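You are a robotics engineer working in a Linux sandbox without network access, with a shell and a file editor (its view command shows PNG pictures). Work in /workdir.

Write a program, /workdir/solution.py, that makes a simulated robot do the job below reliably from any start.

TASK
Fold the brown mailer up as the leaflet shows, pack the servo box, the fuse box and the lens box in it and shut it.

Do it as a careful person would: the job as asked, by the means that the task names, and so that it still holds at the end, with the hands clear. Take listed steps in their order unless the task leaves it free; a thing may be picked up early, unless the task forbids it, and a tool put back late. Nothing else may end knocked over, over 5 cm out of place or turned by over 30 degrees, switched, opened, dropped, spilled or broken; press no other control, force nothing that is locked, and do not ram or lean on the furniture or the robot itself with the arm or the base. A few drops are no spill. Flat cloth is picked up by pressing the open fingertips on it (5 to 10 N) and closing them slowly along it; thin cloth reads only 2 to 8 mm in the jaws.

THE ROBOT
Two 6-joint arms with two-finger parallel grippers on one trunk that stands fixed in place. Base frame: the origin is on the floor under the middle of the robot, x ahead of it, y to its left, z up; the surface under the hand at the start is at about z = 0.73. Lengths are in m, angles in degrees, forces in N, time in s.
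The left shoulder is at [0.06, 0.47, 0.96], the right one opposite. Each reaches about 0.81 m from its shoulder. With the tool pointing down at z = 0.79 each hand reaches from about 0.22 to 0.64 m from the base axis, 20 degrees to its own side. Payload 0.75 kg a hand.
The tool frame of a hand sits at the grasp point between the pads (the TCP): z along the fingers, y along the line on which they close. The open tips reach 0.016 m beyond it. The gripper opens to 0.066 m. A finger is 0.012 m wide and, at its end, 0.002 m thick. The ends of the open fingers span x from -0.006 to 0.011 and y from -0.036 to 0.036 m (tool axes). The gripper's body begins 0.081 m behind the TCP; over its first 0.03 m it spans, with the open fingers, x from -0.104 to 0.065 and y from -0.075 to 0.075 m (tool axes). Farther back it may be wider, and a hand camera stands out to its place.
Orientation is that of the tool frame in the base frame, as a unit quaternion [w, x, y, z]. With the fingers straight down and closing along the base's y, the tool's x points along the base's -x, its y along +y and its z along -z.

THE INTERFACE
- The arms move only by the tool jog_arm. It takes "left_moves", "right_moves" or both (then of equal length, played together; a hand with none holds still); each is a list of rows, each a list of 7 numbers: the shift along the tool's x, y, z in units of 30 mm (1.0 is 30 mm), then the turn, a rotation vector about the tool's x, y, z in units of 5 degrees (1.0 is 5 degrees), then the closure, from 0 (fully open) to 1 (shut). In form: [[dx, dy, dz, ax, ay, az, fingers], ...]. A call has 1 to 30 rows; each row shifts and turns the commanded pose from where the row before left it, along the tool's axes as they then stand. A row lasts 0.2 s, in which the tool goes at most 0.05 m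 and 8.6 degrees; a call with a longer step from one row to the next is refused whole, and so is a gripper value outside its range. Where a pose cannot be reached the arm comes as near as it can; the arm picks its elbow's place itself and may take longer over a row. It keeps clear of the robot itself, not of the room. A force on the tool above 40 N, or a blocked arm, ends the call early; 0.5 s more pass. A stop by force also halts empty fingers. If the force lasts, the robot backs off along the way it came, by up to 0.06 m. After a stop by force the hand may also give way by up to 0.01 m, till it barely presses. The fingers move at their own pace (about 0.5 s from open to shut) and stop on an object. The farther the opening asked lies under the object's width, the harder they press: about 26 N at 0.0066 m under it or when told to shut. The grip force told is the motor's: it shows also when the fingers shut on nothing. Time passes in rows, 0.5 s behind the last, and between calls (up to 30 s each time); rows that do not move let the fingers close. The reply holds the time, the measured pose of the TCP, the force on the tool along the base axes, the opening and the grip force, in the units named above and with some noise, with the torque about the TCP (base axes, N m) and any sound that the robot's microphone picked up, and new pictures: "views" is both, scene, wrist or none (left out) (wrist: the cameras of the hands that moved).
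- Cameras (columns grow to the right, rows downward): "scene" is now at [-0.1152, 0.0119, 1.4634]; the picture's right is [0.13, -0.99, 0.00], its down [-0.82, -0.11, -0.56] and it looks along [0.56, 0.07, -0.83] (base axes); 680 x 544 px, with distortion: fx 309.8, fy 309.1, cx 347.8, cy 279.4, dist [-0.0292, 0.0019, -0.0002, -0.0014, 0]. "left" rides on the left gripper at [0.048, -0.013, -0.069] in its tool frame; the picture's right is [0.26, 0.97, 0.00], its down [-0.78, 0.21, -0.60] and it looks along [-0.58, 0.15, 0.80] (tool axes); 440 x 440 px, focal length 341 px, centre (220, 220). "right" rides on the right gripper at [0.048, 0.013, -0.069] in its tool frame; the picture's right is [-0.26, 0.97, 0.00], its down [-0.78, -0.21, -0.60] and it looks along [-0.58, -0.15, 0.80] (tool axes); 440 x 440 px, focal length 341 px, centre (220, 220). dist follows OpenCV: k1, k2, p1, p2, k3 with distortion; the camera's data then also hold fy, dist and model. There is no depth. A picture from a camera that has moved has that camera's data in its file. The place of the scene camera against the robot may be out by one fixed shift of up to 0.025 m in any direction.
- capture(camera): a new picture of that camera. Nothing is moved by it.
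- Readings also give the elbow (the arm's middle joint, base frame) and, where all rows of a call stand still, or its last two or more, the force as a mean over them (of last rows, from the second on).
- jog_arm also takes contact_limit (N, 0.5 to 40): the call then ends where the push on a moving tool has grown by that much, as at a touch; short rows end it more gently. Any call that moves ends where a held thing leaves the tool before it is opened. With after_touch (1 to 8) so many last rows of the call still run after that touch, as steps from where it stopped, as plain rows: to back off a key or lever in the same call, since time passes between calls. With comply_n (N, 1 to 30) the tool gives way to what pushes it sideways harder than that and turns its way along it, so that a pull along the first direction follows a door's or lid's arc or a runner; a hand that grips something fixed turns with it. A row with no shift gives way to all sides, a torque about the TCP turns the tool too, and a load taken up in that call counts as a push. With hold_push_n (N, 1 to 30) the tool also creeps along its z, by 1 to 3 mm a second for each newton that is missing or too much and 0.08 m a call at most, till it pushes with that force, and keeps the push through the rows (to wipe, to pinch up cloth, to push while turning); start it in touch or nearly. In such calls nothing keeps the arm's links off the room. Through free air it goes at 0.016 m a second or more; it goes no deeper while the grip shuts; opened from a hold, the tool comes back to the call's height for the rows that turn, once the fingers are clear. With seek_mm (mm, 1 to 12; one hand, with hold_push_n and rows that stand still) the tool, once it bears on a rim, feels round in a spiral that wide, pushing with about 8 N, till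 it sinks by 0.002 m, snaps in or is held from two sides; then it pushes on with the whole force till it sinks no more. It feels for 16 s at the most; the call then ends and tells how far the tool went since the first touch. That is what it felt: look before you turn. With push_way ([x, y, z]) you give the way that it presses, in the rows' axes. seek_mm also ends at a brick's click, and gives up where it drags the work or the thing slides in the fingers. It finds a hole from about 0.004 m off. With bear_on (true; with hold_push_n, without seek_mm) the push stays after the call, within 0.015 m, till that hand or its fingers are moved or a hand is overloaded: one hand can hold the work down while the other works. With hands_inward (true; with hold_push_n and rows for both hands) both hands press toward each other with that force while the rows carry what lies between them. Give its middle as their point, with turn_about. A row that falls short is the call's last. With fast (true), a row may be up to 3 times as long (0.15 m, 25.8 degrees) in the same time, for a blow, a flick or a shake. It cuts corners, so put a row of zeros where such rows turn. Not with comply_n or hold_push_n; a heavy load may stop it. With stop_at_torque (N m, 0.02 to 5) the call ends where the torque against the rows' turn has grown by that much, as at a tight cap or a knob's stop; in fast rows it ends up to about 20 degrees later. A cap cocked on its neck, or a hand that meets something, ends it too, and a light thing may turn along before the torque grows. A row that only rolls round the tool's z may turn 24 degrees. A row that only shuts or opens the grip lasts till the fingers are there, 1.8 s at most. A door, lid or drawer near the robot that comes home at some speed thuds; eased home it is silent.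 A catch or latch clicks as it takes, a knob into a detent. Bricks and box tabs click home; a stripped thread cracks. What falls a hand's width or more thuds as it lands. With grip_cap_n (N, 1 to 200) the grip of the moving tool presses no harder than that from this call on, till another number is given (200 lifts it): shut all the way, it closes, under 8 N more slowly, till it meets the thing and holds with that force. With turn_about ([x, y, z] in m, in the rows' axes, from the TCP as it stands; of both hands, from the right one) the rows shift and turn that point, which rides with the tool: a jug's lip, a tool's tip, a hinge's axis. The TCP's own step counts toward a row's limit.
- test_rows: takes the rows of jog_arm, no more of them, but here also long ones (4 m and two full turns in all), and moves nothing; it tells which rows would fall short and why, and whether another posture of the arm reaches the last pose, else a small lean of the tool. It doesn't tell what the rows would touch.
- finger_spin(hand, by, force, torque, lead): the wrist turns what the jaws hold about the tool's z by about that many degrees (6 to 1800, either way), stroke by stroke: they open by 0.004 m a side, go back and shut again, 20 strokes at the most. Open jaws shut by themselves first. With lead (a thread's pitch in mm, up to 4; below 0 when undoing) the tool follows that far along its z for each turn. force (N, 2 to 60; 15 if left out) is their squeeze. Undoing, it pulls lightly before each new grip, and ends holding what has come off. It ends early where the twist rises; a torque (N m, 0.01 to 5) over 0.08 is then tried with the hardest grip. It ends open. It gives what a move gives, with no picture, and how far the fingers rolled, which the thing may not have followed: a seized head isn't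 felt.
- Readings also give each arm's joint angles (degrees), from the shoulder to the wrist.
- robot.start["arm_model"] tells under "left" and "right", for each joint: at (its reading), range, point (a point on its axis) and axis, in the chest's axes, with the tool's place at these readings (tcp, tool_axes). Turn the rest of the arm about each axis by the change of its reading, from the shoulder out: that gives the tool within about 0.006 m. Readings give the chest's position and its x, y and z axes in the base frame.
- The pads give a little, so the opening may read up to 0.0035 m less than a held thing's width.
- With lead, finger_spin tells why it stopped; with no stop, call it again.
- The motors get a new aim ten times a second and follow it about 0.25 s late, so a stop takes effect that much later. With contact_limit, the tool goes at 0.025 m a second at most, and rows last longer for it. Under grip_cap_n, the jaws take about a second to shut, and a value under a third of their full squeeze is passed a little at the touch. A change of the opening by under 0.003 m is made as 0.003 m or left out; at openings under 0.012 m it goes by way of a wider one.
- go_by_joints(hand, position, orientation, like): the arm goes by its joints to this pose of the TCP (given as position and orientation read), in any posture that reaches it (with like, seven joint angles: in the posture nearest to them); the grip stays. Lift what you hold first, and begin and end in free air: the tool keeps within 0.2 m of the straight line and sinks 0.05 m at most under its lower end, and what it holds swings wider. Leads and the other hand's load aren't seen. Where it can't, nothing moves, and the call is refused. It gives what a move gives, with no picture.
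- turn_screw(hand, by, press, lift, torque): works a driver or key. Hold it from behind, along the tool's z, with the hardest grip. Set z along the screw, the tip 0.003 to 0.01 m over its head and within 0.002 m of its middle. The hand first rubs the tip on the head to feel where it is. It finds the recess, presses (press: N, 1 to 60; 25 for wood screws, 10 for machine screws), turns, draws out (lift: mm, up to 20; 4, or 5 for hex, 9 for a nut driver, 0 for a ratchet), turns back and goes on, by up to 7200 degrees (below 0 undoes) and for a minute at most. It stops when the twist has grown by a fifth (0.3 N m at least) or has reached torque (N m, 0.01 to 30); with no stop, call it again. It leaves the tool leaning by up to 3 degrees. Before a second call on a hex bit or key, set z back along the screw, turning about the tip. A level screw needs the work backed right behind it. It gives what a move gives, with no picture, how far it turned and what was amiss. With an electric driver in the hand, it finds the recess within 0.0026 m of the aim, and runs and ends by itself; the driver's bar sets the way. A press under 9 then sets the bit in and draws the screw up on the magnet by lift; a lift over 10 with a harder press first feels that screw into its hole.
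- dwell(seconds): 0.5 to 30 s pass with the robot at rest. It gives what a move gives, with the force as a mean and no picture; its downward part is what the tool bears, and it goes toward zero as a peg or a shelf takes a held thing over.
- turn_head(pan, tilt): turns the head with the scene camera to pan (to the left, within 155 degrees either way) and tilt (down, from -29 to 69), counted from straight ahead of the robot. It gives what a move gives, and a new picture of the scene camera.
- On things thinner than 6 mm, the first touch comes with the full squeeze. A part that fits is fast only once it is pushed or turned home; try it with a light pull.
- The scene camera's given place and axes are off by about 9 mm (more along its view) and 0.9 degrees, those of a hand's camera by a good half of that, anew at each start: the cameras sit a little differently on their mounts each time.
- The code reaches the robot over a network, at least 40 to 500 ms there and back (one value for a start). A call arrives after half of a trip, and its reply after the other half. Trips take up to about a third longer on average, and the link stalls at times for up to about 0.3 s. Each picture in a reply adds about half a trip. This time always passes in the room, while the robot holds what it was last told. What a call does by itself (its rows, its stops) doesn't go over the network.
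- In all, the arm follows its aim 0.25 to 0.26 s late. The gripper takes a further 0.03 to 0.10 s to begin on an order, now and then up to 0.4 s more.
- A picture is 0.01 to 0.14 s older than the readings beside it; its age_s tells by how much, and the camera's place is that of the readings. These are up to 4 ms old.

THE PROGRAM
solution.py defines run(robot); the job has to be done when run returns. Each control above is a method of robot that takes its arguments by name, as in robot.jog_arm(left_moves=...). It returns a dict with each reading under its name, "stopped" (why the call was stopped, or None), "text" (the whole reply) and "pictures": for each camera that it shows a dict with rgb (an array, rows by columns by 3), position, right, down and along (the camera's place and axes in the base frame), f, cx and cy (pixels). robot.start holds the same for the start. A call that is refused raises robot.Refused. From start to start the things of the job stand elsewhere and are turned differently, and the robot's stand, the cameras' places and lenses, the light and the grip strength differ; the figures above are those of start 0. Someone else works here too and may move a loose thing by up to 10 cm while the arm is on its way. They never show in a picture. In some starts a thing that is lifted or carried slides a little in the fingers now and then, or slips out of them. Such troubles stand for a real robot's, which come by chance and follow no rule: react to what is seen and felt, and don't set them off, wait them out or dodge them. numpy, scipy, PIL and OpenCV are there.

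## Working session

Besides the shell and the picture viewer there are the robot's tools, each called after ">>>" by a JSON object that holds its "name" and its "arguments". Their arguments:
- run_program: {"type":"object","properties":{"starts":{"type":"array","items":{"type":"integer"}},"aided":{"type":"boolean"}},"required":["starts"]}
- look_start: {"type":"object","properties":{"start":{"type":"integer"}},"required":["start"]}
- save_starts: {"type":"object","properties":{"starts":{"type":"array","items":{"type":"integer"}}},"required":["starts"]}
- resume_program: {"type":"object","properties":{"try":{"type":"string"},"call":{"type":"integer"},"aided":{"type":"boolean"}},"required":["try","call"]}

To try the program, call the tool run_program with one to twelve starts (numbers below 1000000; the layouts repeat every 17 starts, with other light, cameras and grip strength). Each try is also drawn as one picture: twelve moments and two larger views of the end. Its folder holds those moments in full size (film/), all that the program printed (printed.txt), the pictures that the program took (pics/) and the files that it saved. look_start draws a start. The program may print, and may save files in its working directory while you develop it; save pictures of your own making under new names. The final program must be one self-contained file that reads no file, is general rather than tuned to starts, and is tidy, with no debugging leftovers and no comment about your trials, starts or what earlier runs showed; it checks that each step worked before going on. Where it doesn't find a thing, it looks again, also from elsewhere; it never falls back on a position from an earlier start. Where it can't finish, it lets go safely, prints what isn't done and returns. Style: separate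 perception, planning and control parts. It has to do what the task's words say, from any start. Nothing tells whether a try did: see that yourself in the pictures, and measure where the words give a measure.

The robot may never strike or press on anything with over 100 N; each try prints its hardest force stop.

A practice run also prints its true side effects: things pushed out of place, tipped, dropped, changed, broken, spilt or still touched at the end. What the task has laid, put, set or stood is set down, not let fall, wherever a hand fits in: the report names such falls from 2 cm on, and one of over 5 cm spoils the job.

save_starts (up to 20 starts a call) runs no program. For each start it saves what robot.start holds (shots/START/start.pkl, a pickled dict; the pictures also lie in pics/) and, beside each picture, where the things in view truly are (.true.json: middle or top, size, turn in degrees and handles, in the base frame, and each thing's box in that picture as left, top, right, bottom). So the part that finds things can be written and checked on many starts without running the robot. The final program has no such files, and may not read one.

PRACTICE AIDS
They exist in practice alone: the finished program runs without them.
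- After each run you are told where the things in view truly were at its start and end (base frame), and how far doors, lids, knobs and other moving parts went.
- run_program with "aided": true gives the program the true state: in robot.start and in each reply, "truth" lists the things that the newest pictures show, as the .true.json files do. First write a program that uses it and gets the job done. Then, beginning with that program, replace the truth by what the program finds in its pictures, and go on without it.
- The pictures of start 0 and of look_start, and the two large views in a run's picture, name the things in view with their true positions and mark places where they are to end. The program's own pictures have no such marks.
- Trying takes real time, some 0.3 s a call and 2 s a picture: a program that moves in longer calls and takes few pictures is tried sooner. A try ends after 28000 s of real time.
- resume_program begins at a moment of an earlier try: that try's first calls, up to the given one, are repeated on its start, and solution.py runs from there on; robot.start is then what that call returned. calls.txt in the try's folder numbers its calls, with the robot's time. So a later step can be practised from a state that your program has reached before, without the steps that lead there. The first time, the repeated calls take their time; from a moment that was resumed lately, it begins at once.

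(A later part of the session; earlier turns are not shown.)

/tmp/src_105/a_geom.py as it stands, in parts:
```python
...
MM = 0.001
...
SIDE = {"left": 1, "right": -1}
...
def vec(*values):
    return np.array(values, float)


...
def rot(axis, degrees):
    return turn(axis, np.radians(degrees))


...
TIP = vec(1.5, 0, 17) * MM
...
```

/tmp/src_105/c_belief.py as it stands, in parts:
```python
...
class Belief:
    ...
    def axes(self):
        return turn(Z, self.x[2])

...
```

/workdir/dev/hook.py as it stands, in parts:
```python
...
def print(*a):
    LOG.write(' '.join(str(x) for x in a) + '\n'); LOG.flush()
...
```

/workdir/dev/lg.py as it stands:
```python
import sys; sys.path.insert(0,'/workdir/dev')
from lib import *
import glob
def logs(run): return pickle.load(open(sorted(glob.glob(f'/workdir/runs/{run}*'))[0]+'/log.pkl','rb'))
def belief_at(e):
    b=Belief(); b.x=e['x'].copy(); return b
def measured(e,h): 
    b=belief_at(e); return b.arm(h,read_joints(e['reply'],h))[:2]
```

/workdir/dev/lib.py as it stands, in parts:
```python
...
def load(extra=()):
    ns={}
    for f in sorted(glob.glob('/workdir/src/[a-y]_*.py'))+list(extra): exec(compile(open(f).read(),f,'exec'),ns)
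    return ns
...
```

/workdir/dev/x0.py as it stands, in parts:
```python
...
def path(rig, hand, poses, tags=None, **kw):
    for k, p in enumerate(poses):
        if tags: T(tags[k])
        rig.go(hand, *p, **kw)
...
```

```bash
cd /workdir; cat src/f_plan.py; sed -n 60,171p src/a_geom.py
```

```text
# ----------------------------------------------------------------------------
# Planning
# ----------------------------------------------------------------------------

def attitude(hand, lean, pitch=0, spin=0):
    """Tool axes in the mailer's frame, from fingers down and closing along v.

    The hand leans toward its own side and pitches toward the lid; a spin of 90 degrees
    turns its camera toward its own side.
    """
    s = SIDE[hand]
    return rot(Y, pitch) @ rot(X, -s * lean) @ rot(Z, -s * spin) @ DOWN


def home(hand):
    """Where a hand waits, out of the scene camera's way."""
    return Pose(vec(0.27, SIDE[hand] * 0.40, 0.96), DOWN, 0.0)


def above(pose, back=0.06):
    return shifted(pose, -back * pose.axes[:, 2] + Z * 0.02)


def swung(pose, pivot, axis, degrees):
    rotation = rot(axis, degrees)
    return Pose(pivot + rotation @ (pose.position - pivot), rotation @ pose.axes, pose.grip)


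def off_table(pose, height=4 * MM):
    return shifted(pose, Z * max(0, TABLE + height - finger_cloud(pose)[:, 2].min()))


def between_keys(keys, at):
    """A row between those of a table of key values; `at` counts rows."""
    return [np.interp(at, range(len(keys)), column) for column in np.transpose(keys)]


def finger_cloud(pose, finger=0):
    plus, minus = both_fingers(FINGER_POINTS, FULL_OPENING * (1 - pose.grip))
    return pose.position + {1: plus, -1: minus, 0: np.vstack([plus, minus])}[finger] @ pose.axes.T


def body_cloud(pose):
    return pose.position + BODY_POINTS @ pose.axes.T


def distance_map(outline):
    """Distance (m) from an outline on a millimetre grid, with the grid's corner."""
    corner = outline[:, :2].min(0) - 40 * MM
    cells = (outline[:, 1::-1] - corner[::-1]) / MM
    outside = np.ones(tuple(np.ceil(cells.max(0)[::-1]).astype(int) + 41), np.uint8)
    cv2.fillPoly(outside, [np.round(cells).astype(np.int32)], 0)
    return cv2.distanceTransform(outside, cv2.DIST_L2, 5) * MM, corner


PANEL_DISTANCE = {name: distance_map(panel.outline) for name, panel in PANELS.items()}


def beside_panel(name, flat):
    """How far points in flat coordinates lie beside a panel's outline (40 mm at most)."""
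    distance, corner = PANEL_DISTANCE[name]
    cells = np.clip(np.round((flat[:, :2] - corner) / MM).astype(int), 0, np.array(distance.shape) - 1)
    return distance[cells[:, 0], cells[:, 1]]


def panel_gap(frames, name, points):
    flat = (points - frames[name][1]) @ frames[name][0]
    return np.hypot(beside_panel(name, flat), flat[:, 2] - CARD / 2).min() - CARD / 2


JOINT_RANGE = np.radians([(-170, 170), (-100, 68), (22, 160), (-165, 165), (8, 122), (-170, 170)])
CLEARANCE = 14 * MM
LEAFLET_SLOPE = 0.2


def reachable_joints(hand, pose):
    q = upright_joints(hand, pose.position, pose.axes)
    return q if q is not None and np.all((q > JOINT_RANGE[:, 0]) & (q < JOINT_RANGE[:, 1])) else None


def arm_cloud(hand, joints, grip):
    """Points on the fingers, the hand and the forearm."""
    position, axes, pivots, directions = chain(hand, joints)
    pose = Pose(position, axes, grip)
    ring = 35 * MM * np.array([directions[2], -directions[2], *(s * np.cross(*directions[2:4]) for s in (1, -1))])
    forearm = (np.linspace(pivots[2], pivots[3], 16)[:, None] + ring).reshape(-1, 3)
    return np.vstack([finger_cloud(pose)[::4], body_cloud(pose), forearm])


def box_cloud(box):
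    length, width, height = BOX_SIZE[box.name] / MM
    corners = box_corners((-length / 2, -width / 2, 0), (length / 2, width / 2, height))
    return box.place + surface_points(corners, 5 * MM) @ rot(Z, box.yaw).T


def room_gap(bay, points):
    """How far points stay from the robot's plate, the leaflets and the things in the next bay.

    The bay's clearings are places where a box was seen, so that nothing else stands there.
    """
    x, y, height = (points - Z * TABLE).T

    def corner(beside, over):
        return np.hypot(np.maximum(beside, 0), np.maximum(over, 0)).min()

    to_leaflet, to_line = bay.far + LEAFLET_SLOPE * height - x, bay.left - y
    for place in bay.clearings:
        to_line[np.hypot(x - place[0], y - place[1]) < 0.08] = 0.1
    return min(corner(x - PLATE_FRONT, height + TABLE - PLATE_TOP) - 8 * MM, to_leaflet.min(),
               corner(to_leaflet - 0.06, to_line + 0.01),
               corner(to_line + 0.035, height - 0.075), corner(to_line + 0.13, height - 0.11))


def panel_outlines(frames):
    return {name: PANELS[name].outline @ rotation.T + shift for name, (rotation, shift) in frames.items()}


class Obstacles:
    """What a hand keeps clear of: the mailer, the bay's bounds, and `others`, points on boxes and the other arm.

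    `shapes` holds the panels' frames for each shape that the mailer may have,
    `load` points on what the hand carries, in the tool's frame.
    """

    def __init__(self, hand, shapes, bay, others, load=()):
        self.hand, self.bay = hand, bay
        self.raised = [(frames, name) for frames in shapes for name, outline in panel_outlines(frames).items()
                       if outline[:, 2].max() > TABLE + 6 * MM]
        self.others, self.load = cKDTree(np.reshape(others, (-1, 3))), np.reshape(load, (-1, 3))

    def gap(self, joints, grip, table=True):
        position, axes = chain(self.hand, joints)[:2]
        points = np.vstack([arm_cloud(self.hand, joints, grip), position + self.load @ axes.T])
        return min(points[:, 2].min() - TABLE - CARD if table else np.inf, room_gap(self.bay, points),
                   self.others.query(points[::2], distance_upper_bound=0.06)[0].min(),
                   *(panel_gap(frames, name, points) for frames, name in self.raised))

    def room_at(self, pose, table=True):
        """The gap at a pose; below zero where the arm cannot reach it."""
        joints = reachable_joints(self.hand, pose)
        return -1.0 if joints is None else self.gap(joints, pose.grip, table)


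def joint_line(start, end, step=np.radians(6)):
    return np.linspace(start, end, 2 + int(np.abs(end - start).max() / step))[1:]


def waypoints(belief, hand):
    """Places beside, before and over the mailer through which a hand may travel."""
    places = ((-10, 230, 190), (-60, 230, 120), (-50, 130, 130), (-40, 40, 130), (-60, 330, 200), (100, 260, 200),
              (130, 260, 90))
    return [belief.point(u, SIDE[hand] * v, z) for u, v, z in places] + [home(hand).position]


def plan_route(obstacles, start, goal, places):
    """Poses that lead from one pose to another through free air, by way of some of the given places."""
    hand = obstacles.hand
    ends = [upright_joints(hand, pose.position, pose.axes) for pose in (start, goal)]
    if ends[0] is None or ends[1] is None:
        raise NoWay(f"the {hand} arm cannot reach {np.round(goal.position, 3)}")
    stops = [shifted(pose, Z * lift) for pose in (start, goal) for lift in (0.025, 0.06, 0.12)]
    stops += [shifted(pose, -0.04 * pose.axes[:, 2]) for pose in (start, goal)]
    stops += [Pose(place, axes, goal.grip) for place in places for axes in (start.axes, goal.axes, DOWN)]
    nodes = ends + [q for q in (reachable_joints(hand, stop) for stop in stops) if q is not None]
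    grip = min(start.grip, goal.grip)
    gaps = [min(obstacles.gap(q, grip), 1.5 * CLEARANCE) for q in nodes]
    places = [chain(hand, q)[0] for q in nodes]

    def cost(a, b):
        return 0.05 + np.linalg.norm(places[a] - places[b]) + 0.08 * np.abs(nodes[a] - nodes[b]).max()

    def free(a, b):
        line = joint_line(nodes[a], nodes[b], np.radians(2))
        slack = 0.5 * MM * np.arange(len(line)) - MM
        needed = np.minimum(CLEARANCE, np.minimum(gaps[a] + slack, gaps[b] + slack[::-1]))
        return all(obstacles.gap(q, grip) >= need for q, need in zip(line[:-1], needed))

    queue, done = [(0.0, 0.0, [0])], {k for k in range(2, len(nodes)) if gaps[k] < CLEARANCE}
    while queue:
        _, spent, route = heapq.heappop(queue)
        last = route[-1]
        if last in done or (len(route) > 1 and not free(route[-2], last)):
            continue
        if last == 1:
            return [Pose(*chain(hand, q)[:2], goal.grip)
                    for a, b in zip(route, route[1:]) for q in joint_line(nodes[a], nodes[b])]
        done.add(last)
        for k in set(range(len(nodes))) - done:
            heapq.heappush(queue, (spent + cost(last, k) + cost(k, 1), spent + cost(last, k), route + [k]))
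    raise NoWay(f"no free way for the {hand} hand")


CALIBRATION_VIEWS = (  # lean, pitch, spin, the point looked at (u, v), distance
    (15, 20, 0, (120, 30), 0.3), (35, 0, -20, (130, 60), 0.2), (5, 0, 40, (40, 70), 0.26),
    (0, 0, 90, (60, 40), 0.3), (5, -15, 150, (30, 100), 0.24), (0, -20, 100, (140, 90), 0.18))
WORKING_VIEWS = (
    (25, 0, -90, (60, 60), 0.22), (50, 0, 0, (40, 90), 0.18), (45, 0, 90, (40, 130), 0.17),
    (5, -24, 180, (20, 70), 0.17))


def line_of_sight(hand):
    """Where a hand's camera looks, in the tool's frame."""
    return vec(-0.58, 0.15 * SIDE[hand], 0.80)


def camera_pose(hand, target, distance, axes):
    """The pose from which a hand's camera looks straight at a target."""
    return Pose(target - axes @ (vec(48, -13 * SIDE[hand], -69) * MM + distance * line_of_sight(hand)), axes, 0.0)


def vantage_near(obstacles, target, distance, lean, pitch, spin, room=0.04):
    """A free pose for looking at a target, with an attitude as near as may be to the given one, or None."""
    changes = sorted(itertools.product(range(-20, 50, 10), range(-30, 31, 10)), key=lambda change: np.hypot(*change))
    poses = (camera_pose(obstacles.hand, target, distance, attitude(obstacles.hand, lean + a, pitch + b, spin))
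             for a, b in changes)
    return next((pose for pose in poses if obstacles.room_at(pose) > room), None)


def best_vantages(belief, obstacles, view, hinges, earlier):
    """Free poses for the camera of `view`, first those that would tell most about some hinges and the mailer's place.

    They see the hinges from other sides than the `earlier` views did.
    """
    hand = view.name
    target = np.mean([belief.middle(name) for name in hinges], 0)
    sights = [unit(target - belief.camera(other).position) for other in earlier]
    weights = np.zeros(len(belief.x))
    weights[POSE], weights[[FOLD[name] for name in hinges]] = (10, 10, 1), 1
    rated = []
    for *angles, distance in itertools.product((0, 25, 50), (-25, 0, 25), (-90, 0, 90, 170), (0.17, 0.26)):
        pose = camera_pose(hand, target, distance, belief.axes @ attitude(hand, *angles))
        if all(sight @ pose.axes @ line_of_sight(hand) < 0.85 for sight in sights) and obstacles.room_at(pose) > 0.03:
            joints = reachable_joints(hand, pose) - belief.x[ZEROS[hand]]
            imagined = view.imagined({**view.joints, hand: joints}, {**view.opening, hand: FULL_OPENING})
            effort = 1 + 0.08 * np.abs(joints - view.joints[hand]).max()
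            rated.append((effort * spreads_after(belief, imagined) @ weights, pose))
    return [pose for _, pose in sorted(rated, key=lambda item: item[0])]


def wrap(angle, period=2 * np.pi):
    return (angle + period / 2) % period - period / 2


SHOULDER = {"left": vec(0.06, 0.47, 0.96), "right": vec(0.06, -0.47, 0.96)}
UPPER_ARM, UPPER_ARM_SKEW = np.hypot(0.05955, 0.3), np.arctan2(0.05955, 0.3)
FOREARM, WRIST_TO_TCP = 0.3, 0.1997
FLANGE = np.array([[0, 0, 1.0], [0, 1, 0], [-1, 0, 0]])


def chain(hand, q):
    """Tool position, tool axes, and a point and the axis of each joint."""
    shoulder, waist = SHOULDER[hand], turn(Z, q[0])
    elbow = shoulder + waist @ turn(Y, q[1] + UPPER_ARM_SKEW) @ (UPPER_ARM * Z)
    forearm = waist @ turn(Y, q[1] + q[2] - np.pi / 2)
    wrist = elbow + FOREARM * forearm[:, 0]
    rolled = forearm @ turn(X, q[3])
    axes = rolled @ turn(Y, q[4]) @ turn(X, q[5]) @ FLANGE
    points = np.array([shoulder, shoulder, elbow, wrist, wrist, wrist])
    directions = np.array([Z, waist[:, 1], waist[:, 1], forearm[:, 0], rolled[:, 1], axes[:, 2]])
    return wrist + WRIST_TO_TCP * axes[:, 2], axes, points, directions


def inverse_kinematics(hand, position, axes, near):
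    """The joint angles nearest to `near` that give this tool pose, or None."""
    d = position - WRIST_TO_TCP * axes[:, 2] - SHOULDER[hand]
    cosine = (d @ d - UPPER_ARM ** 2 - FOREARM ** 2) / (2 * UPPER_ARM * FOREARM)
    if abs(cosine) > 1:
        return None
    bend, waist = np.arccos(cosine), np.arctan2(d[1], d[0])
    shoulder = (np.arctan2(np.hypot(d[0], d[1]), d[2]) - UPPER_ARM_SKEW
                - np.arctan2(FOREARM * np.sin(bend), UPPER_ARM + FOREARM * cosine))
    elbow = bend + UPPER_ARM_SKEW
    m = (turn(Z, waist) @ turn(Y, shoulder + elbow - np.pi / 2)).T @ axes @ FLANGE.T
    roll, pitch, spin = np.arctan2(m[1, 0], -m[2, 0]), np.arccos(np.clip(m[0, 0], -1, 1)), np.arctan2(m[0, 1], m[0, 2])
    options = [near + wrap(vec(waist, shoulder, elbow, *wrist) - near)
               for wrist in ((roll, pitch, spin), (roll + np.pi, -pitch, spin + np.pi))]
    return min(options, key=lambda q: np.abs(q - near).sum())


def upright_joints(hand, position, axes):
    """The joint angles for a tool pose with the wrist bent the usual way and not wound up, or None."""
    q = inverse_kinematics(hand, position, axes, vec(0, 0, 1.5, 0, 1, 0))
    return q if q is None or q[4] > 0 else wrap(q * (1, 1, 1, 1, -1, 1) + (0, 0, 0, np.pi, 0, np.pi))


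def read_pose(reply, hand):
    w, x, y, z = reply[hand + "_orientation"]
    return vec(*reply[hand + "_position"]), Rotation.from_quat([x, y, z, w]).as_matrix()


def read_joints(reply, hand):
    """Joint angles as the motors read them, refined by the finer reading of the tool's pose."""
    j, s = np.radians(reply[hand + "_joint angles"]), -SIDE[hand]
    coarse = vec(s * j[0], j[1], j[3], s * j[4], j[5], s * j[6])
    fine = inverse_kinematics(hand, *read_pose(reply, hand), coarse)
    return coarse if fine is None else fine


def joint_readings(hand, joints):
    """The seven angles that the robot reads for some joint angles."""
    q, s = np.degrees(joints).tolist(), -SIDE[hand]
    return [s * q[0], q[1], 0.0, q[2], s * q[3], q[4], s * q[5]]


def box_corners(low, high):
    return np.array([(x, y, z) for x in (low[0], high[0]) for y in (low[1], high[1]) for z in (low[2], high[2])]) * MM


def surface_points(corners, spacing):
    """Points spread over the convex hull of some corners."""
    points = []
    for a, b, c in corners[ConvexHull(corners).simplices]:
        n = int(np.ceil(max(np.linalg.norm(d) for d in (b - a, c - a, c - b)) / spacing))
        points += [a + (b - a) * i / n + (c - a) * j / n for i in range(n + 1) for j in range(n + 1 - i)]
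    points = np.vstack([corners, points])
    return points[np.union1d(np.unique(np.round(points / spacing), axis=0, return_index=True)[1], range(len(corners)))]


# The hand, as convex solids in the tool frame. A finger's y counts from the inner face of its tip.
TIP = vec(1.5, 0, 17) * MM
FULL_OPENING = 0.066
FINGER = np.vstack([box_corners((x0, y0, z), (x1, y1, z))[::2] for z, x0, x1, y0, y1 in (
    (17, -4, 7.5, 0, 1.5), (-33, -19, 23, 5, 25), (-52, -26, 32, 7, 28), (-72, -17, 20, 8, 28))])
HAND_BODY = [box_corners((-20, -75, -95), (22, 75, -71)), box_corners((-42, -22, -130), (32, 22, -92)),
             box_corners((-36, -36, -215), (36, 36, -130)), box_corners((-104, -24, -134), (-42, 24, -92)),
             box_corners((43, -25, -89), (65, 25, -68))]
FINGER_POINTS = surface_points(FINGER, 3 * MM)
BODY_POINTS = np.vstack([surface_points(part, 8 * MM) for part in HAND_BODY])


def both_fingers(points, opening):
    return [(points + Y * opening / 2) * (1, s, 1) for s in (1, -1)]


Pose = namedtuple("Pose", "position axes grip")


def grip_for(millimetres):
    """The closure that leaves the jaws this far open."""
    return float(np.clip(1 - millimetres * MM / FULL_OPENING, 0, 1))


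def at_tip(point, axes, grip=1.0, finger=0):
    """The pose that puts a fingertip at a point; finger is +1 or -1 along the tool's y, 0 for between."""
    return Pose(point - axes @ (TIP + Y * finger * FULL_OPENING / 2 * (1 - grip)), axes, grip)


def shifted(pose, by):
    return pose._replace(position=pose.position + by)
```

```bash
cd /workdir; for s in 113 52 54; do echo == $s; grep -n "joint of" runs/105_start$s/log.txt | head -1 | cut -d: -f1 | while read n; do sed -n $((n-12)),$((n))p runs/105_start$s/log.txt | cut -c1-210; done; done; python3 - <<'X'
import pickle,glob,numpy as np
np.set_printoptions(precision=0,suppress=True,linewidth=200)
for r in sorted(glob.glob('/workdir/runs/105_*')):
    log=pickle.load(open(r+'/log.pkl','rb'))
    rows=[(e['n'],h,np.degrees(a[0])) for e in log if e['tag'].endswith('stand_walls') or e['tag'].endswith('stand_walls/press') for h,a in e['arms'].items()]
    print(r[-8:],rows[0][1],' | '.join(f"{n}:{q}" for n,h,q in rows[2:] ))
X
```

```text
== 113
#435 LOOK lift/lift_wall/measure left 4.9s dP1.7,-3.1,0.0 
#436 approach/travel/retire r:-16,-33,83 e-1,-0,1 F5,9,-2 w3.7/0 | M381,62,-1 f=68 b=62 lfe=93 lbe=89 li=20 rfe=98 rbe=92
#437 stand_walls/approach/travel r:-92,-30,100 e-85,61,6 F6,9,-3 w65.3/0 | M381,62,-1 f=68 b=62 lfe=93 lo=42 li=20 rfe=98 rbe=92
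#438 stand_walls/approach/travel r:2,-84,99 e0,-2,1 F5,4,-4 w65.3/0 | M381,62,-1 f=68 b=62 li=20 rfe=98 rbe=92 ri=20
#440 LOOK lock_side/stand_walls/approach right 1.9s dP2.0,-2.3,0.1 
#441 lock_side/stand_walls/approach r:-0,-74,75 e-3,-1,2 F-4,-3,4 w65.3/0 | M381,62,-1 f=68 b=62 lfe=93 li=20 rfe=98 rbe=92 ri=20
#442 lock_side/stand_walls r:6,-72,67 e0,0,2 F-6,-3,4 w65.3/0 | M381,62,-1 f=68 b=62 lbe=89 li=20 rfe=98 rbe=92 ri=20
#443 lock_side/stand_walls/press r:7,-74,65 e1,-2,-1 F0,2,10 w64.7/0 | M381,62,-1 f=69 b=62 lbe=89 li=20 rfe=97 rbe=91 ri=20
#444 lock_side/stand_walls/press r:9,-76,64 e3,-3,-1 F2,3,16 w64.5/0 | M381,62,-1 f=72 b=60 lbe=89 li=20 rfe=96 rbe=90 ri=20
#445 lock_side/stand_walls r:3,-73,50 e-2,-0,-3 F-0,0,19 w18.7/0 | M382,61,1 f=78 b=92 lfe=93 li=20 rfe=98 rbe=94 ri=20
#446 measure/visit_vantage/travel l:-29,108,160 e-2,4,-0 F-4,6,-1 w65.8/0 | M382,61,1 f=78 b=92 li=20 rfe=99 rbe=94 ri=20
#448 LOOK lock_side/stand_walls/measure left 2.2s dP-0.2,-2.3,-0.2 rbe=88~2(94)! 
While trying to lock the left wall: a joint of the right arm is at its end.
== 52
#425 LOOK lift/lift_wall/measure right 4.8s dP7.9,2.4,-0.4 rt=5~3 
#426 approach/travel/retire l:-13,39,82 e1,-1,-0 F5,-7,-2 w4.4/0 | M379,-24,2 f=69 b=63 lfe=96 lbe=94 rfe=94 ri=20
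#427 stand_walls/approach/travel l:-90,35,96 e-83,-57,2 F6,-7,-3 w63.4/0 | M379,-24,2 f=69 b=63 lfe=96 lbe=94 li=23 rfe=94 ri=20
#428 stand_walls/approach/travel l:5,83,97 e2,1,-1 F5,-3,-5 w63.4/0 | M379,-24,2 f=69 b=63 lfe=96 lbe=94 li=23 ri=20
#430 LOOK lock_side/stand_walls/approach left 1.7s dP8.1,3.0,-0.3 rt=5~3 
#431 lock_side/stand_walls/approach l:1,69,73 e-3,-4,-1 F-4,3,3 w63.4/0 | M379,-24,2 f=69 b=63 lfe=96 lbe=94 li=23 ri=20
#432 lock_side/stand_walls l:8,74,67 e1,-3,1 F-4,2,4 w63.4/0 | M379,-24,2 f=69 b=63 lfe=96 lbe=94 li=23 ri=20
#433 lock_side/stand_walls/press l:7,76,63 e1,-1,-2 F2,-3,8 w62.9/0 | M379,-24,2 f=70 b=63 lfe=96 lbe=93 li=23 ri=20
#434 lock_side/stand_walls/press l:9,77,62 e2,0,-2 F-0,-3,18 w62.3/0 | M379,-24,2 f=71 b=62 lfe=95 lbe=92 li=23 ri=20
#435 lock_side/stand_walls l:4,75,49 e-1,-2,-4 F1,-3,18 w20.0/0 | M378,-20,-1 f=74 b=92 lfe=96 lbe=98 li=23 ri=20
#436 measure/visit_vantage/travel r:-74,-104,138 e2,0,-0 F3,6,-2 w65.9/0 | M378,-20,-1 f=74 b=92 lfe=97 lbe=98 li=23 rfe=94 ri=20
#438 LOOK lock_side/stand_walls/measure right 2.3s dP8.1,3.5,0.2 l=3~1(0)! lfe=101~2(97)! lbe=94~1(98)! lw=-3~2(1)! li=29~1(23)! FALSE rt=1~4 ri=19~4 
While trying to lock the right wall: a joint of the left arm is at its end.
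== 54
#434 stand_walls/approach/travel r:2,-83,97 e-1,-1,-1 F5,4,-5 w64.2/0 | M384,17,0 f=69 b=63 li=27 rfe=99 rbe=92 ri=18
#436 LOOK lock_side/stand_walls/approach right 1.7s dP1.5,-0.7,-0.2 
#437 lock_side/stand_walls/approach r:-0,-73,72 e-4,1,-1 F-4,-4,4 w64.2/0 | M384,17,0 f=69 b=63 li=27 rfe=99 rbe=92 ri=18
#438 lock_side/stand_walls r:5,-74,65 e-2,0,-0 F-4,-3,4 w64.2/0 | M384,17,0 f=69 b=63 li=27 rfe=99 rbe=92 ri=18
#439 lock_side/stand_walls/press r:7,-75,63 e0,-0,-2 F1,2,9 w63.4/0 | M384,17,0 f=71 b=62 li=27 rfe=98 rbe=91 ri=18
#440 lock_side/stand_walls/press r:9,-76,63 e2,-1,-2 F1,3,19 w63.1/0 | M384,17,0 f=73 b=61 li=27 rfe=97 rbe=89 ri=18
#441 lock_side/stand_walls r:2,-74,49 e-3,1,-4 F1,2,20 w18.7/0 | M382,15,2 f=81 b=92 li=27 rfe=103 rbe=94 ri=18
#442 measure/visit_vantage/travel l:-78,107,138 e-3,3,0 F4,-7,-2 w65.8/0 | M382,15,2 f=81 b=92 lfe=98 li=27 rfe=103 rbe=94 ri=18
#444 LOOK lock_side/stand_walls/measure left 5.1s dP1.4,-1.2,-0.5 li=31~2(27)! rfe=100~2(103)! missed ['t']
#445 lock_side/stand_walls r:5,-72,48 e-3,-0,-4 F2,4,13 w19.5/0 | M382,15,2 f=85 b=88 lfe=98 li=27 rfe=103 rbe=92 ri=18
#446 measure/visit_vantage/travel l:-79,107,136 e-4,3,-2 F-3,7,-0 w65.8/0 | M382,15,2 f=85 b=88 lfe=98 li=27 rfe=103 rbe=92 ri=18
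#448 LOOK lock_side/stand_walls/measure left 1.7s dP0.9,-1.6,-0.3 lt=-2~2(1)! li=31~2(27)! rfe=97~2(103)! 
While trying to lock the left wall: a joint of the right arm is at its end.
start113 right 444:[  39.   43.  104.  105.   40. -142.] | 445:[  40.   45.  105.  110.   39. -151.] | 472:[  39.   42.  102.  103.   45. -138.] | 473:[  39.   43.  103.  102.   44. -138.] | 474:[  39.   44.  103.  101.   42. -138.] | 475:[  39.   45.  104.  106.   40. -147.] | 479:[  39.   45.  104.  104.   41. -143.]
start121 left 501:[ -36.   41.  108. -102.   45.  145.] | 502:[ -36.   43.  110. -107.   44.  153.]
start129 left 482:[ -37.   42.  108. -103.   42.  142.] | 483:[ -38.   43.  109. -108.   41.  150.]
start213 right 455:[  35.   41.  110.  103.   45. -151.] | 456:[  35.   42.  111.  108.   45. -159.]
_start48 right 479:[  36.   41.  109.   99.   46. -151.] | 480:[  36.   43.  110.  104.   45. -158.] | 484:[  37.   43.  113.  112.   44. -172.]
_start49 right 451:[  35.   41.  110.  103.   47. -144.] | 452:[  36.   42.  111.  108.   46. -152.] | 456:[  37.   42.  113.  114.   46. -162.] | 460:[  37.   42.  114.  118.   45. -168.]
_start50 left 436:[ -36.   41.  109. -103.   44.  147.] | 437:[ -37.   43.  110. -107.   43.  154.]
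_start51 right 468:[  37.   41.  111.  103.   41. -145.] | 469:[  37.   42.  112.  108.   41. -153.]
_start52 left 434:[ -35.   41.  110. -107.   44.  147.] | 435:[ -36.   42.  111. -112.   44.  154.] | 462:[ -34.   40.  107. -102.   51.  139.] | 463:[ -34.   41.  108. -101.   49.  139.] | 464:[ -34.   42.  108. -100.   47.  139.] | 465:[ -34.   42.  109. -105.   45.  149.]
_start53 left 526:[ -36.   41.  110. -104.   44.  147.] | 527:[ -37.   42.  111. -109.   44.  154.] | 531:[ -37.   42.  112. -113.   43.  161.]
_start54 right 440:[  35.   41.  110.  102.   43. -143.] | 441:[  36.   42.  111.  107.   42. -150.] | 445:[  38.   42.  115.  121.   41. -173.] | 473:[  35.   40.  108.  101.   48. -142.] | 474:[  35.   41.  108.  100.   47. -142.] | 475:[  35.   42.  109.   99.   45. -142.] | 476:[  35.   42.  110.  101.   44. -146.]
_start55 right 442:[  37.   40.  112.  105.   43. -146.] | 443:[  37.   42.  113.  110.   43. -154.] | 447:[  38.   42.  114.  114.   42. -160.]
```

```bash
cd /workdir; cat dev/lib.py | head -30; python3 - <<'X'
import sys; sys.path.insert(0,'/workdir/dev')
from lg import *
rows=[]
for r in sorted(glob.glob('/workdir/runs/105_*')+glob.glob('/workdir/runs/102_*')):
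    try: log=pickle.load(open(r+'/log.pkl','rb'))
    except Exception as ex: continue
    idx=[i for i,e in enumerate(log) if e['tag'].endswith('lock_wall/press')]
    groups=[]
    for i in idx:
        if groups and i-groups[-1][-1]<4: groups[-1].append(i)
        else: groups.append([i])
    for g in groups:
        e=log[g[1]]; h=list(e['arms'])[0]; s=SIDE[h]
        def rel(e,finger=0):
            b=belief_at(e); p,ax=measured(e,h); tip=p+ax@TIP
            w=e['truth'][h+' outer wall']; m=e['truth']['brown mailer']; R=rot(Z,m['yaw']+90)
            t=R.T@(tip-vec(*w['pivot']))/MM; bel=b.axes.T@(tip-b.origin)/MM
            return 93+s*t[1], s*bel[1], bel[2]
        # the last entry with the jaws pinching
        k=max(i for i in range(g[0]-8,g[0]) if 6*MM<log[i]['reply'][h+'_gripper_width']<12*MM)
        before=log[g[0]-1]['truth'][h+' wall top']['now']; after=log[g[-1]]['truth'][h+' wall top']['now']
        rows.append((rel(log[g[0]-1])[0],f"{r[-11:]} {h:5s} pinch v_true {rel(log[k])[0]:5.1f} bel {rel(log[k])[1]:5.1f} | land v_true {rel(log[g[0]-1])[0]:5.1f} bel {rel(log[g[0]-1])[1]:5.1f} z {rel(log[g[0]-1])[2]:5.1f} | press v_true {rel(e)[0]:5.1f} z {rel(e)[2]:5.1f} | d {rel(log[g[0]-1])[1]-rel(log[k])[1]:5.1f} top {before:.1f}->{after:.1f}"))
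for _,t in sorted(rows): print(t)
X
```

```text
import glob,pickle,sys,time,json
def load(extra=()):
    ns={}
    for f in sorted(glob.glob('/workdir/src/[a-y]_*.py'))+list(extra): exec(compile(open(f).read(),f,'exec'),ns)
    return ns
globals().update({k:v for k,v in load().items() if not k.startswith('__')})
np.set_printoptions(precision=3,suppress=True,linewidth=200)
def solve(hand,pose,near=None):
    s=SIDE[hand]
    if near is None:
        near=np.radians([-s*55,0,90,0,60,0]); q=inverse_kinematics(hand,pose.position,pose.axes,near)
        if q is None: return None
        if q[4]<0: q=q+[0,0,0,np.pi,0,np.pi]; q[4]*=-1
        q[3]=wrap(q[3]); q[5]=wrap(q[5]); return q
    return inverse_kinematics(hand,pose.position,pose.axes,near)
def mk(x=0.385,y=0.0,yaw=0,**f):
    b=Belief(); b.x[:3]=x,y,np.radians(yaw)
    for n,a in f.items():
        for m in HINGES:
            if ''.join(w[0] for w in m.split())==n: b.x[FOLD[m]]=np.radians(a)
    return b
def gaps(b,pose,folds=None,touch=(),other=None,tipfree=0.0):
    fr=b.frames(folds); F=finger_cloud(pose); B=body_cloud(pose); tipp=pose.position+pose.axes@TIP
    Fs=F[(tipp-F)@pose.axes[:,2]>=tipfree-1e-9][::3]; out={}
    for n in PANELS:
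        out[n]=panel_gap(fr,n,B if n in touch else np.vstack([B,Fs]))
    out['table']=B[:,2].min()-TABLE
    out['plate']=np.hypot(np.maximum(B[:,0]-0.18,0),np.maximum(B[:,2]-0.83,0)).min()
    if other is not None: out['hand']=cKDTree(np.vstack([body_cloud(other),finger_cloud(other)[::8]])).query(np.vstack([B,F[::8]]),distance_upper_bound=0.06)[0].min()
    return out
105_start49 right pinch v_true  83.6 bel  90.5 | land v_true  78.2 bel  85.0 z  63.8 | press v_true  79.4 z  61.7 | d  -5.5 top 81.9->87.3
05_start129 left  pinch v_true  83.5 bel  91.1 | land v_true  79.3 bel  86.8 z  64.4 | press v_true  79.1 z  62.4 | d  -4.3 top 81.8->91.2
102_start44 left  pinch v_true  85.2 bel  91.4 | land v_true  79.8 bel  86.1 z  63.9 | press v_true  80.0 z  62.4 | d  -5.4 top 81.8->90.7
102_start32 right pinch v_true  85.2 bel  89.7 | land v_true  80.8 bel  85.4 z  63.8 | press v_true  82.2 z  62.3 | d  -4.3 top 81.2->91.1
105_start53 right pinch v_true  87.9 bel  90.2 | land v_true  81.5 bel  83.8 z  64.8 | press v_true  84.0 z  61.7 | d  -6.5 top 81.2->89.9
102_start40 right pinch v_true  85.3 bel  91.6 | land v_true  81.9 bel  88.2 z  63.3 | press v_true  82.1 z  62.3 | d  -3.4 top 83.1->90.5
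102_start47 left  pinch v_true  87.3 bel  91.7 | land v_true  82.1 bel  86.6 z  64.4 | press v_true  82.2 z  62.1 | d  -5.2 top 82.6->94.9
105_start48 right pinch v_true  87.7 bel  89.7 | land v_true  82.7 bel  84.7 z  63.8 | press v_true  83.6 z  62.8 | d  -5.0 top 83.3->90.5
102_start39 right pinch v_true  89.6 bel  91.1 | land v_true  83.2 bel  84.6 z  64.6 | press v_true  84.7 z  62.2 | d  -6.4 top 80.5->90.9
102_start36 left  pinch v_true  89.6 bel  90.2 | land v_true  83.6 bel  84.3 z  65.6 | press v_true  85.4 z  61.9 | d  -5.9 top 82.4->89.9
102_start41 right pinch v_true  85.0 bel  88.3 | land v_true  83.7 bel  87.0 z  65.2 | press v_true  84.2 z  62.6 | d  -1.3 top 80.7->80.7
102_start43 right pinch v_true  89.3 bel  90.8 | land v_true  84.0 bel  85.5 z  65.9 | press v_true  86.8 z  62.3 | d  -5.3 top 81.4->86.1
105_start55 right pinch v_true  90.5 bel  90.4 | land v_true  84.0 bel  84.9 z  64.5 | press v_true  84.7 z  62.6 | d  -5.5 top 82.9->91.1
05_start121 right pinch v_true  88.3 bel  89.6 | land v_true  84.4 bel  85.6 z  65.2 | press v_true  86.6 z  62.1 | d  -3.9 top 82.0->82.4
105_start50 right pinch v_true  88.1 bel  87.2 | land v_true  85.0 bel  84.2 z  67.3 | press v_true  89.0 z  62.6 | d  -3.0 top 81.6->87.9
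105_start53 left  pinch v_true  90.7 bel  90.8 | land v_true  85.2 bel  85.4 z  64.1 | press v_true  84.8 z  60.6 | d  -5.5 top 82.5->91.0
102_start42 right pinch v_true  90.2 bel  90.9 | land v_true  85.3 bel  86.1 z  64.1 | press v_true  84.5 z  61.8 | d  -4.9 top 81.6->93.7
05_start113 right pinch v_true  91.4 bel  90.3 | land v_true  85.5 bel  84.4 z  65.7 | press v_true  86.7 z  62.0 | d  -5.9 top 84.0->90.3
05_start213 right pinch v_true  89.9 bel  91.1 | land v_true  85.5 bel  86.7 z  63.7 | press v_true  86.1 z  61.7 | d  -4.4 top 82.3->89.7
105_start54 right pinch v_true  91.1 bel  90.1 | land v_true  85.8 bel  84.8 z  63.3 | press v_true  85.5 z  61.8 | d  -5.2 top 83.2->89.2
102_start28 left  pinch v_true  87.0 bel  88.5 | land v_true  85.8 bel  87.2 z  65.6 | press v_true  88.2 z  62.3 | d  -1.3 top 82.5->87.0
105_start55 left  pinch v_true  90.4 bel  89.3 | land v_true  86.0 bel  85.1 z  63.3 | press v_true  86.6 z  62.6 | d  -4.2 top 82.7->89.1
102_start34 left  pinch v_true  88.7 bel  87.3 | land v_true  86.2 bel  84.9 z  64.6 | press v_true  86.8 z  60.9 | d  -2.5 top 82.8->83.0
102_start39 left  pinch v_true  89.7 bel  88.8 | land v_true  86.5 bel  85.5 z  65.8 | press v_true  88.4 z  62.6 | d  -3.2 top 80.1->81.2
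102_start38 right pinch v_true  90.0 bel  89.4 | land v_true  86.5 bel  86.0 z  64.3 | press v_true  86.5 z  62.2 | d  -3.4 top 83.0->90.3
102_start43 left  pinch v_true  90.7 bel  88.7 | land v_true  86.6 bel  84.6 z  64.3 | press v_true  87.0 z  61.9 | d  -4.1 top 81.5->88.1
105_start50 left  pinch v_true  93.0 bel  93.0 | land v_true  86.7 bel  86.8 z  65.9 | press v_true  89.3 z  61.7 | d  -6.1 top 82.8->86.7
102_start42 left  pinch v_true  88.2 bel  86.0 | land v_true  86.8 bel  84.6 z  63.6 | press v_true  86.9 z  62.0 | d  -1.4 top 80.4->80.4
102_start36 right pinch v_true  91.1 bel  88.4 | land v_true  86.8 bel  84.2 z  67.8 | press v_true  90.1 z  61.6 | d  -4.3 top 81.4->81.5
105_start52 left  pinch v_true  93.4 bel  90.3 | land v_true  86.9 bel  84.2 z  64.5 | press v_true  86.7 z  60.1 | d  -6.2 top 83.9->93.3
105_start54 left  pinch v_true  89.1 bel  87.4 | land v_true  87.1 bel  85.4 z  64.2 | press v_true  87.5 z  61.8 | d  -2.1 top 82.5->82.5
105_start51 left  pinch v_true  89.5 bel  88.0 | land v_true  87.2 bel  85.9 z  62.3 | press v_true  87.7 z  60.6 | d  -2.1 top 83.2->83.8
102_start34 right pinch v_true  91.5 bel  90.0 | land v_true  87.3 bel  85.9 z  64.4 | press v_true  88.3 z  61.6 | d  -4.0 top 83.8->86.5
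05_start113 left  pinch v_true  86.6 bel  87.1 | land v_true  87.3 bel  87.8 z  63.6 | press v_true  87.7 z  62.3 | d   0.7 top 83.7->89.7
105_start52 right pinch v_true  87.2 bel  87.7 | land v_true  87.4 bel  88.0 z  65.4 | press v_true  87.9 z  62.2 | d   0.3 top 82.3->88.9
05_start121 left  pinch v_true  91.7 bel  90.3 | land v_true  87.5 bel  86.2 z  66.0 | press v_true  89.9 z  62.4 | d  -4.1 top 83.8->84.6
105_start51 right pinch v_true  91.4 bel  90.3 | land v_true  87.9 bel  86.9 z  64.6 | press v_true  89.4 z  61.8 | d  -3.3 top 84.8->85.2
102_start38 left  pinch v_true  89.1 bel  88.1 | land v_true  88.5 bel  87.4 z  63.5 | press v_true  88.9 z  62.6 | d  -0.6 top 82.0->89.3
102_start28 right pinch v_true  92.1 bel  91.2 | land v_true  88.8 bel  87.9 z  63.4 | press v_true  89.0 z  62.1 | d  -3.3 top 83.9->88.3
105_start48 left  pinch v_true  92.7 bel  89.7 | land v_true  89.1 bel  86.1 z  63.1 | press v_true  89.4 z  61.6 | d  -3.6 top 81.2->86.1
102_start41 left  pinch v_true  92.4 bel  90.6 | land v_true  90.4 bel  87.7 z  64.9 | press v_true  91.8 z  61.8 | d  -2.8 top 83.1->83.4
105_start49 left  pinch v_true  94.3 bel  87.8 | land v_true  91.1 bel  84.7 z  64.6 | press v_true  91.9 z  63.2 | d  -3.1 top 80.3->84.4
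102_start47 right pinch v_true  92.4 bel  88.1 | land v_true  91.2 bel  87.0 z  65.0 | press v_true  92.5 z  62.1 | d  -1.1 top 82.8->86.3
05_start213 left  pinch v_true  92.0 bel  86.9 | land v_true  91.7 bel  86.6 z  63.0 | press v_true  92.5 z  61.9 | d  -0.3 top 81.8->86.1
102_start40 left  pinch v_true  94.3 bel  87.1 | land v_true  92.0 bel  84.8 z  65.7 | press v_true  93.4 z  62.2 | d  -2.3 top 81.7->81.8
102_start32 left  pinch v_true  95.8 bel  89.5 | land v_true  92.2 bel  86.1 z  63.6 | press v_true  92.8 z  62.2 | d  -3.4 top 80.1->86.9
102_start44 right pinch v_true  93.2 bel  87.8 | land v_true  93.0 bel  87.5 z  65.4 | press v_true  92.9 z  62.7 | d  -0.3 top 80.7->84.9
05_start129 right pinch v_true  95.0 bel  88.0 | land v_true  95.0 bel  87.1 z  65.0 | press v_true  95.4 z  61.9 | d  -0.9 top 81.1->86.9
```

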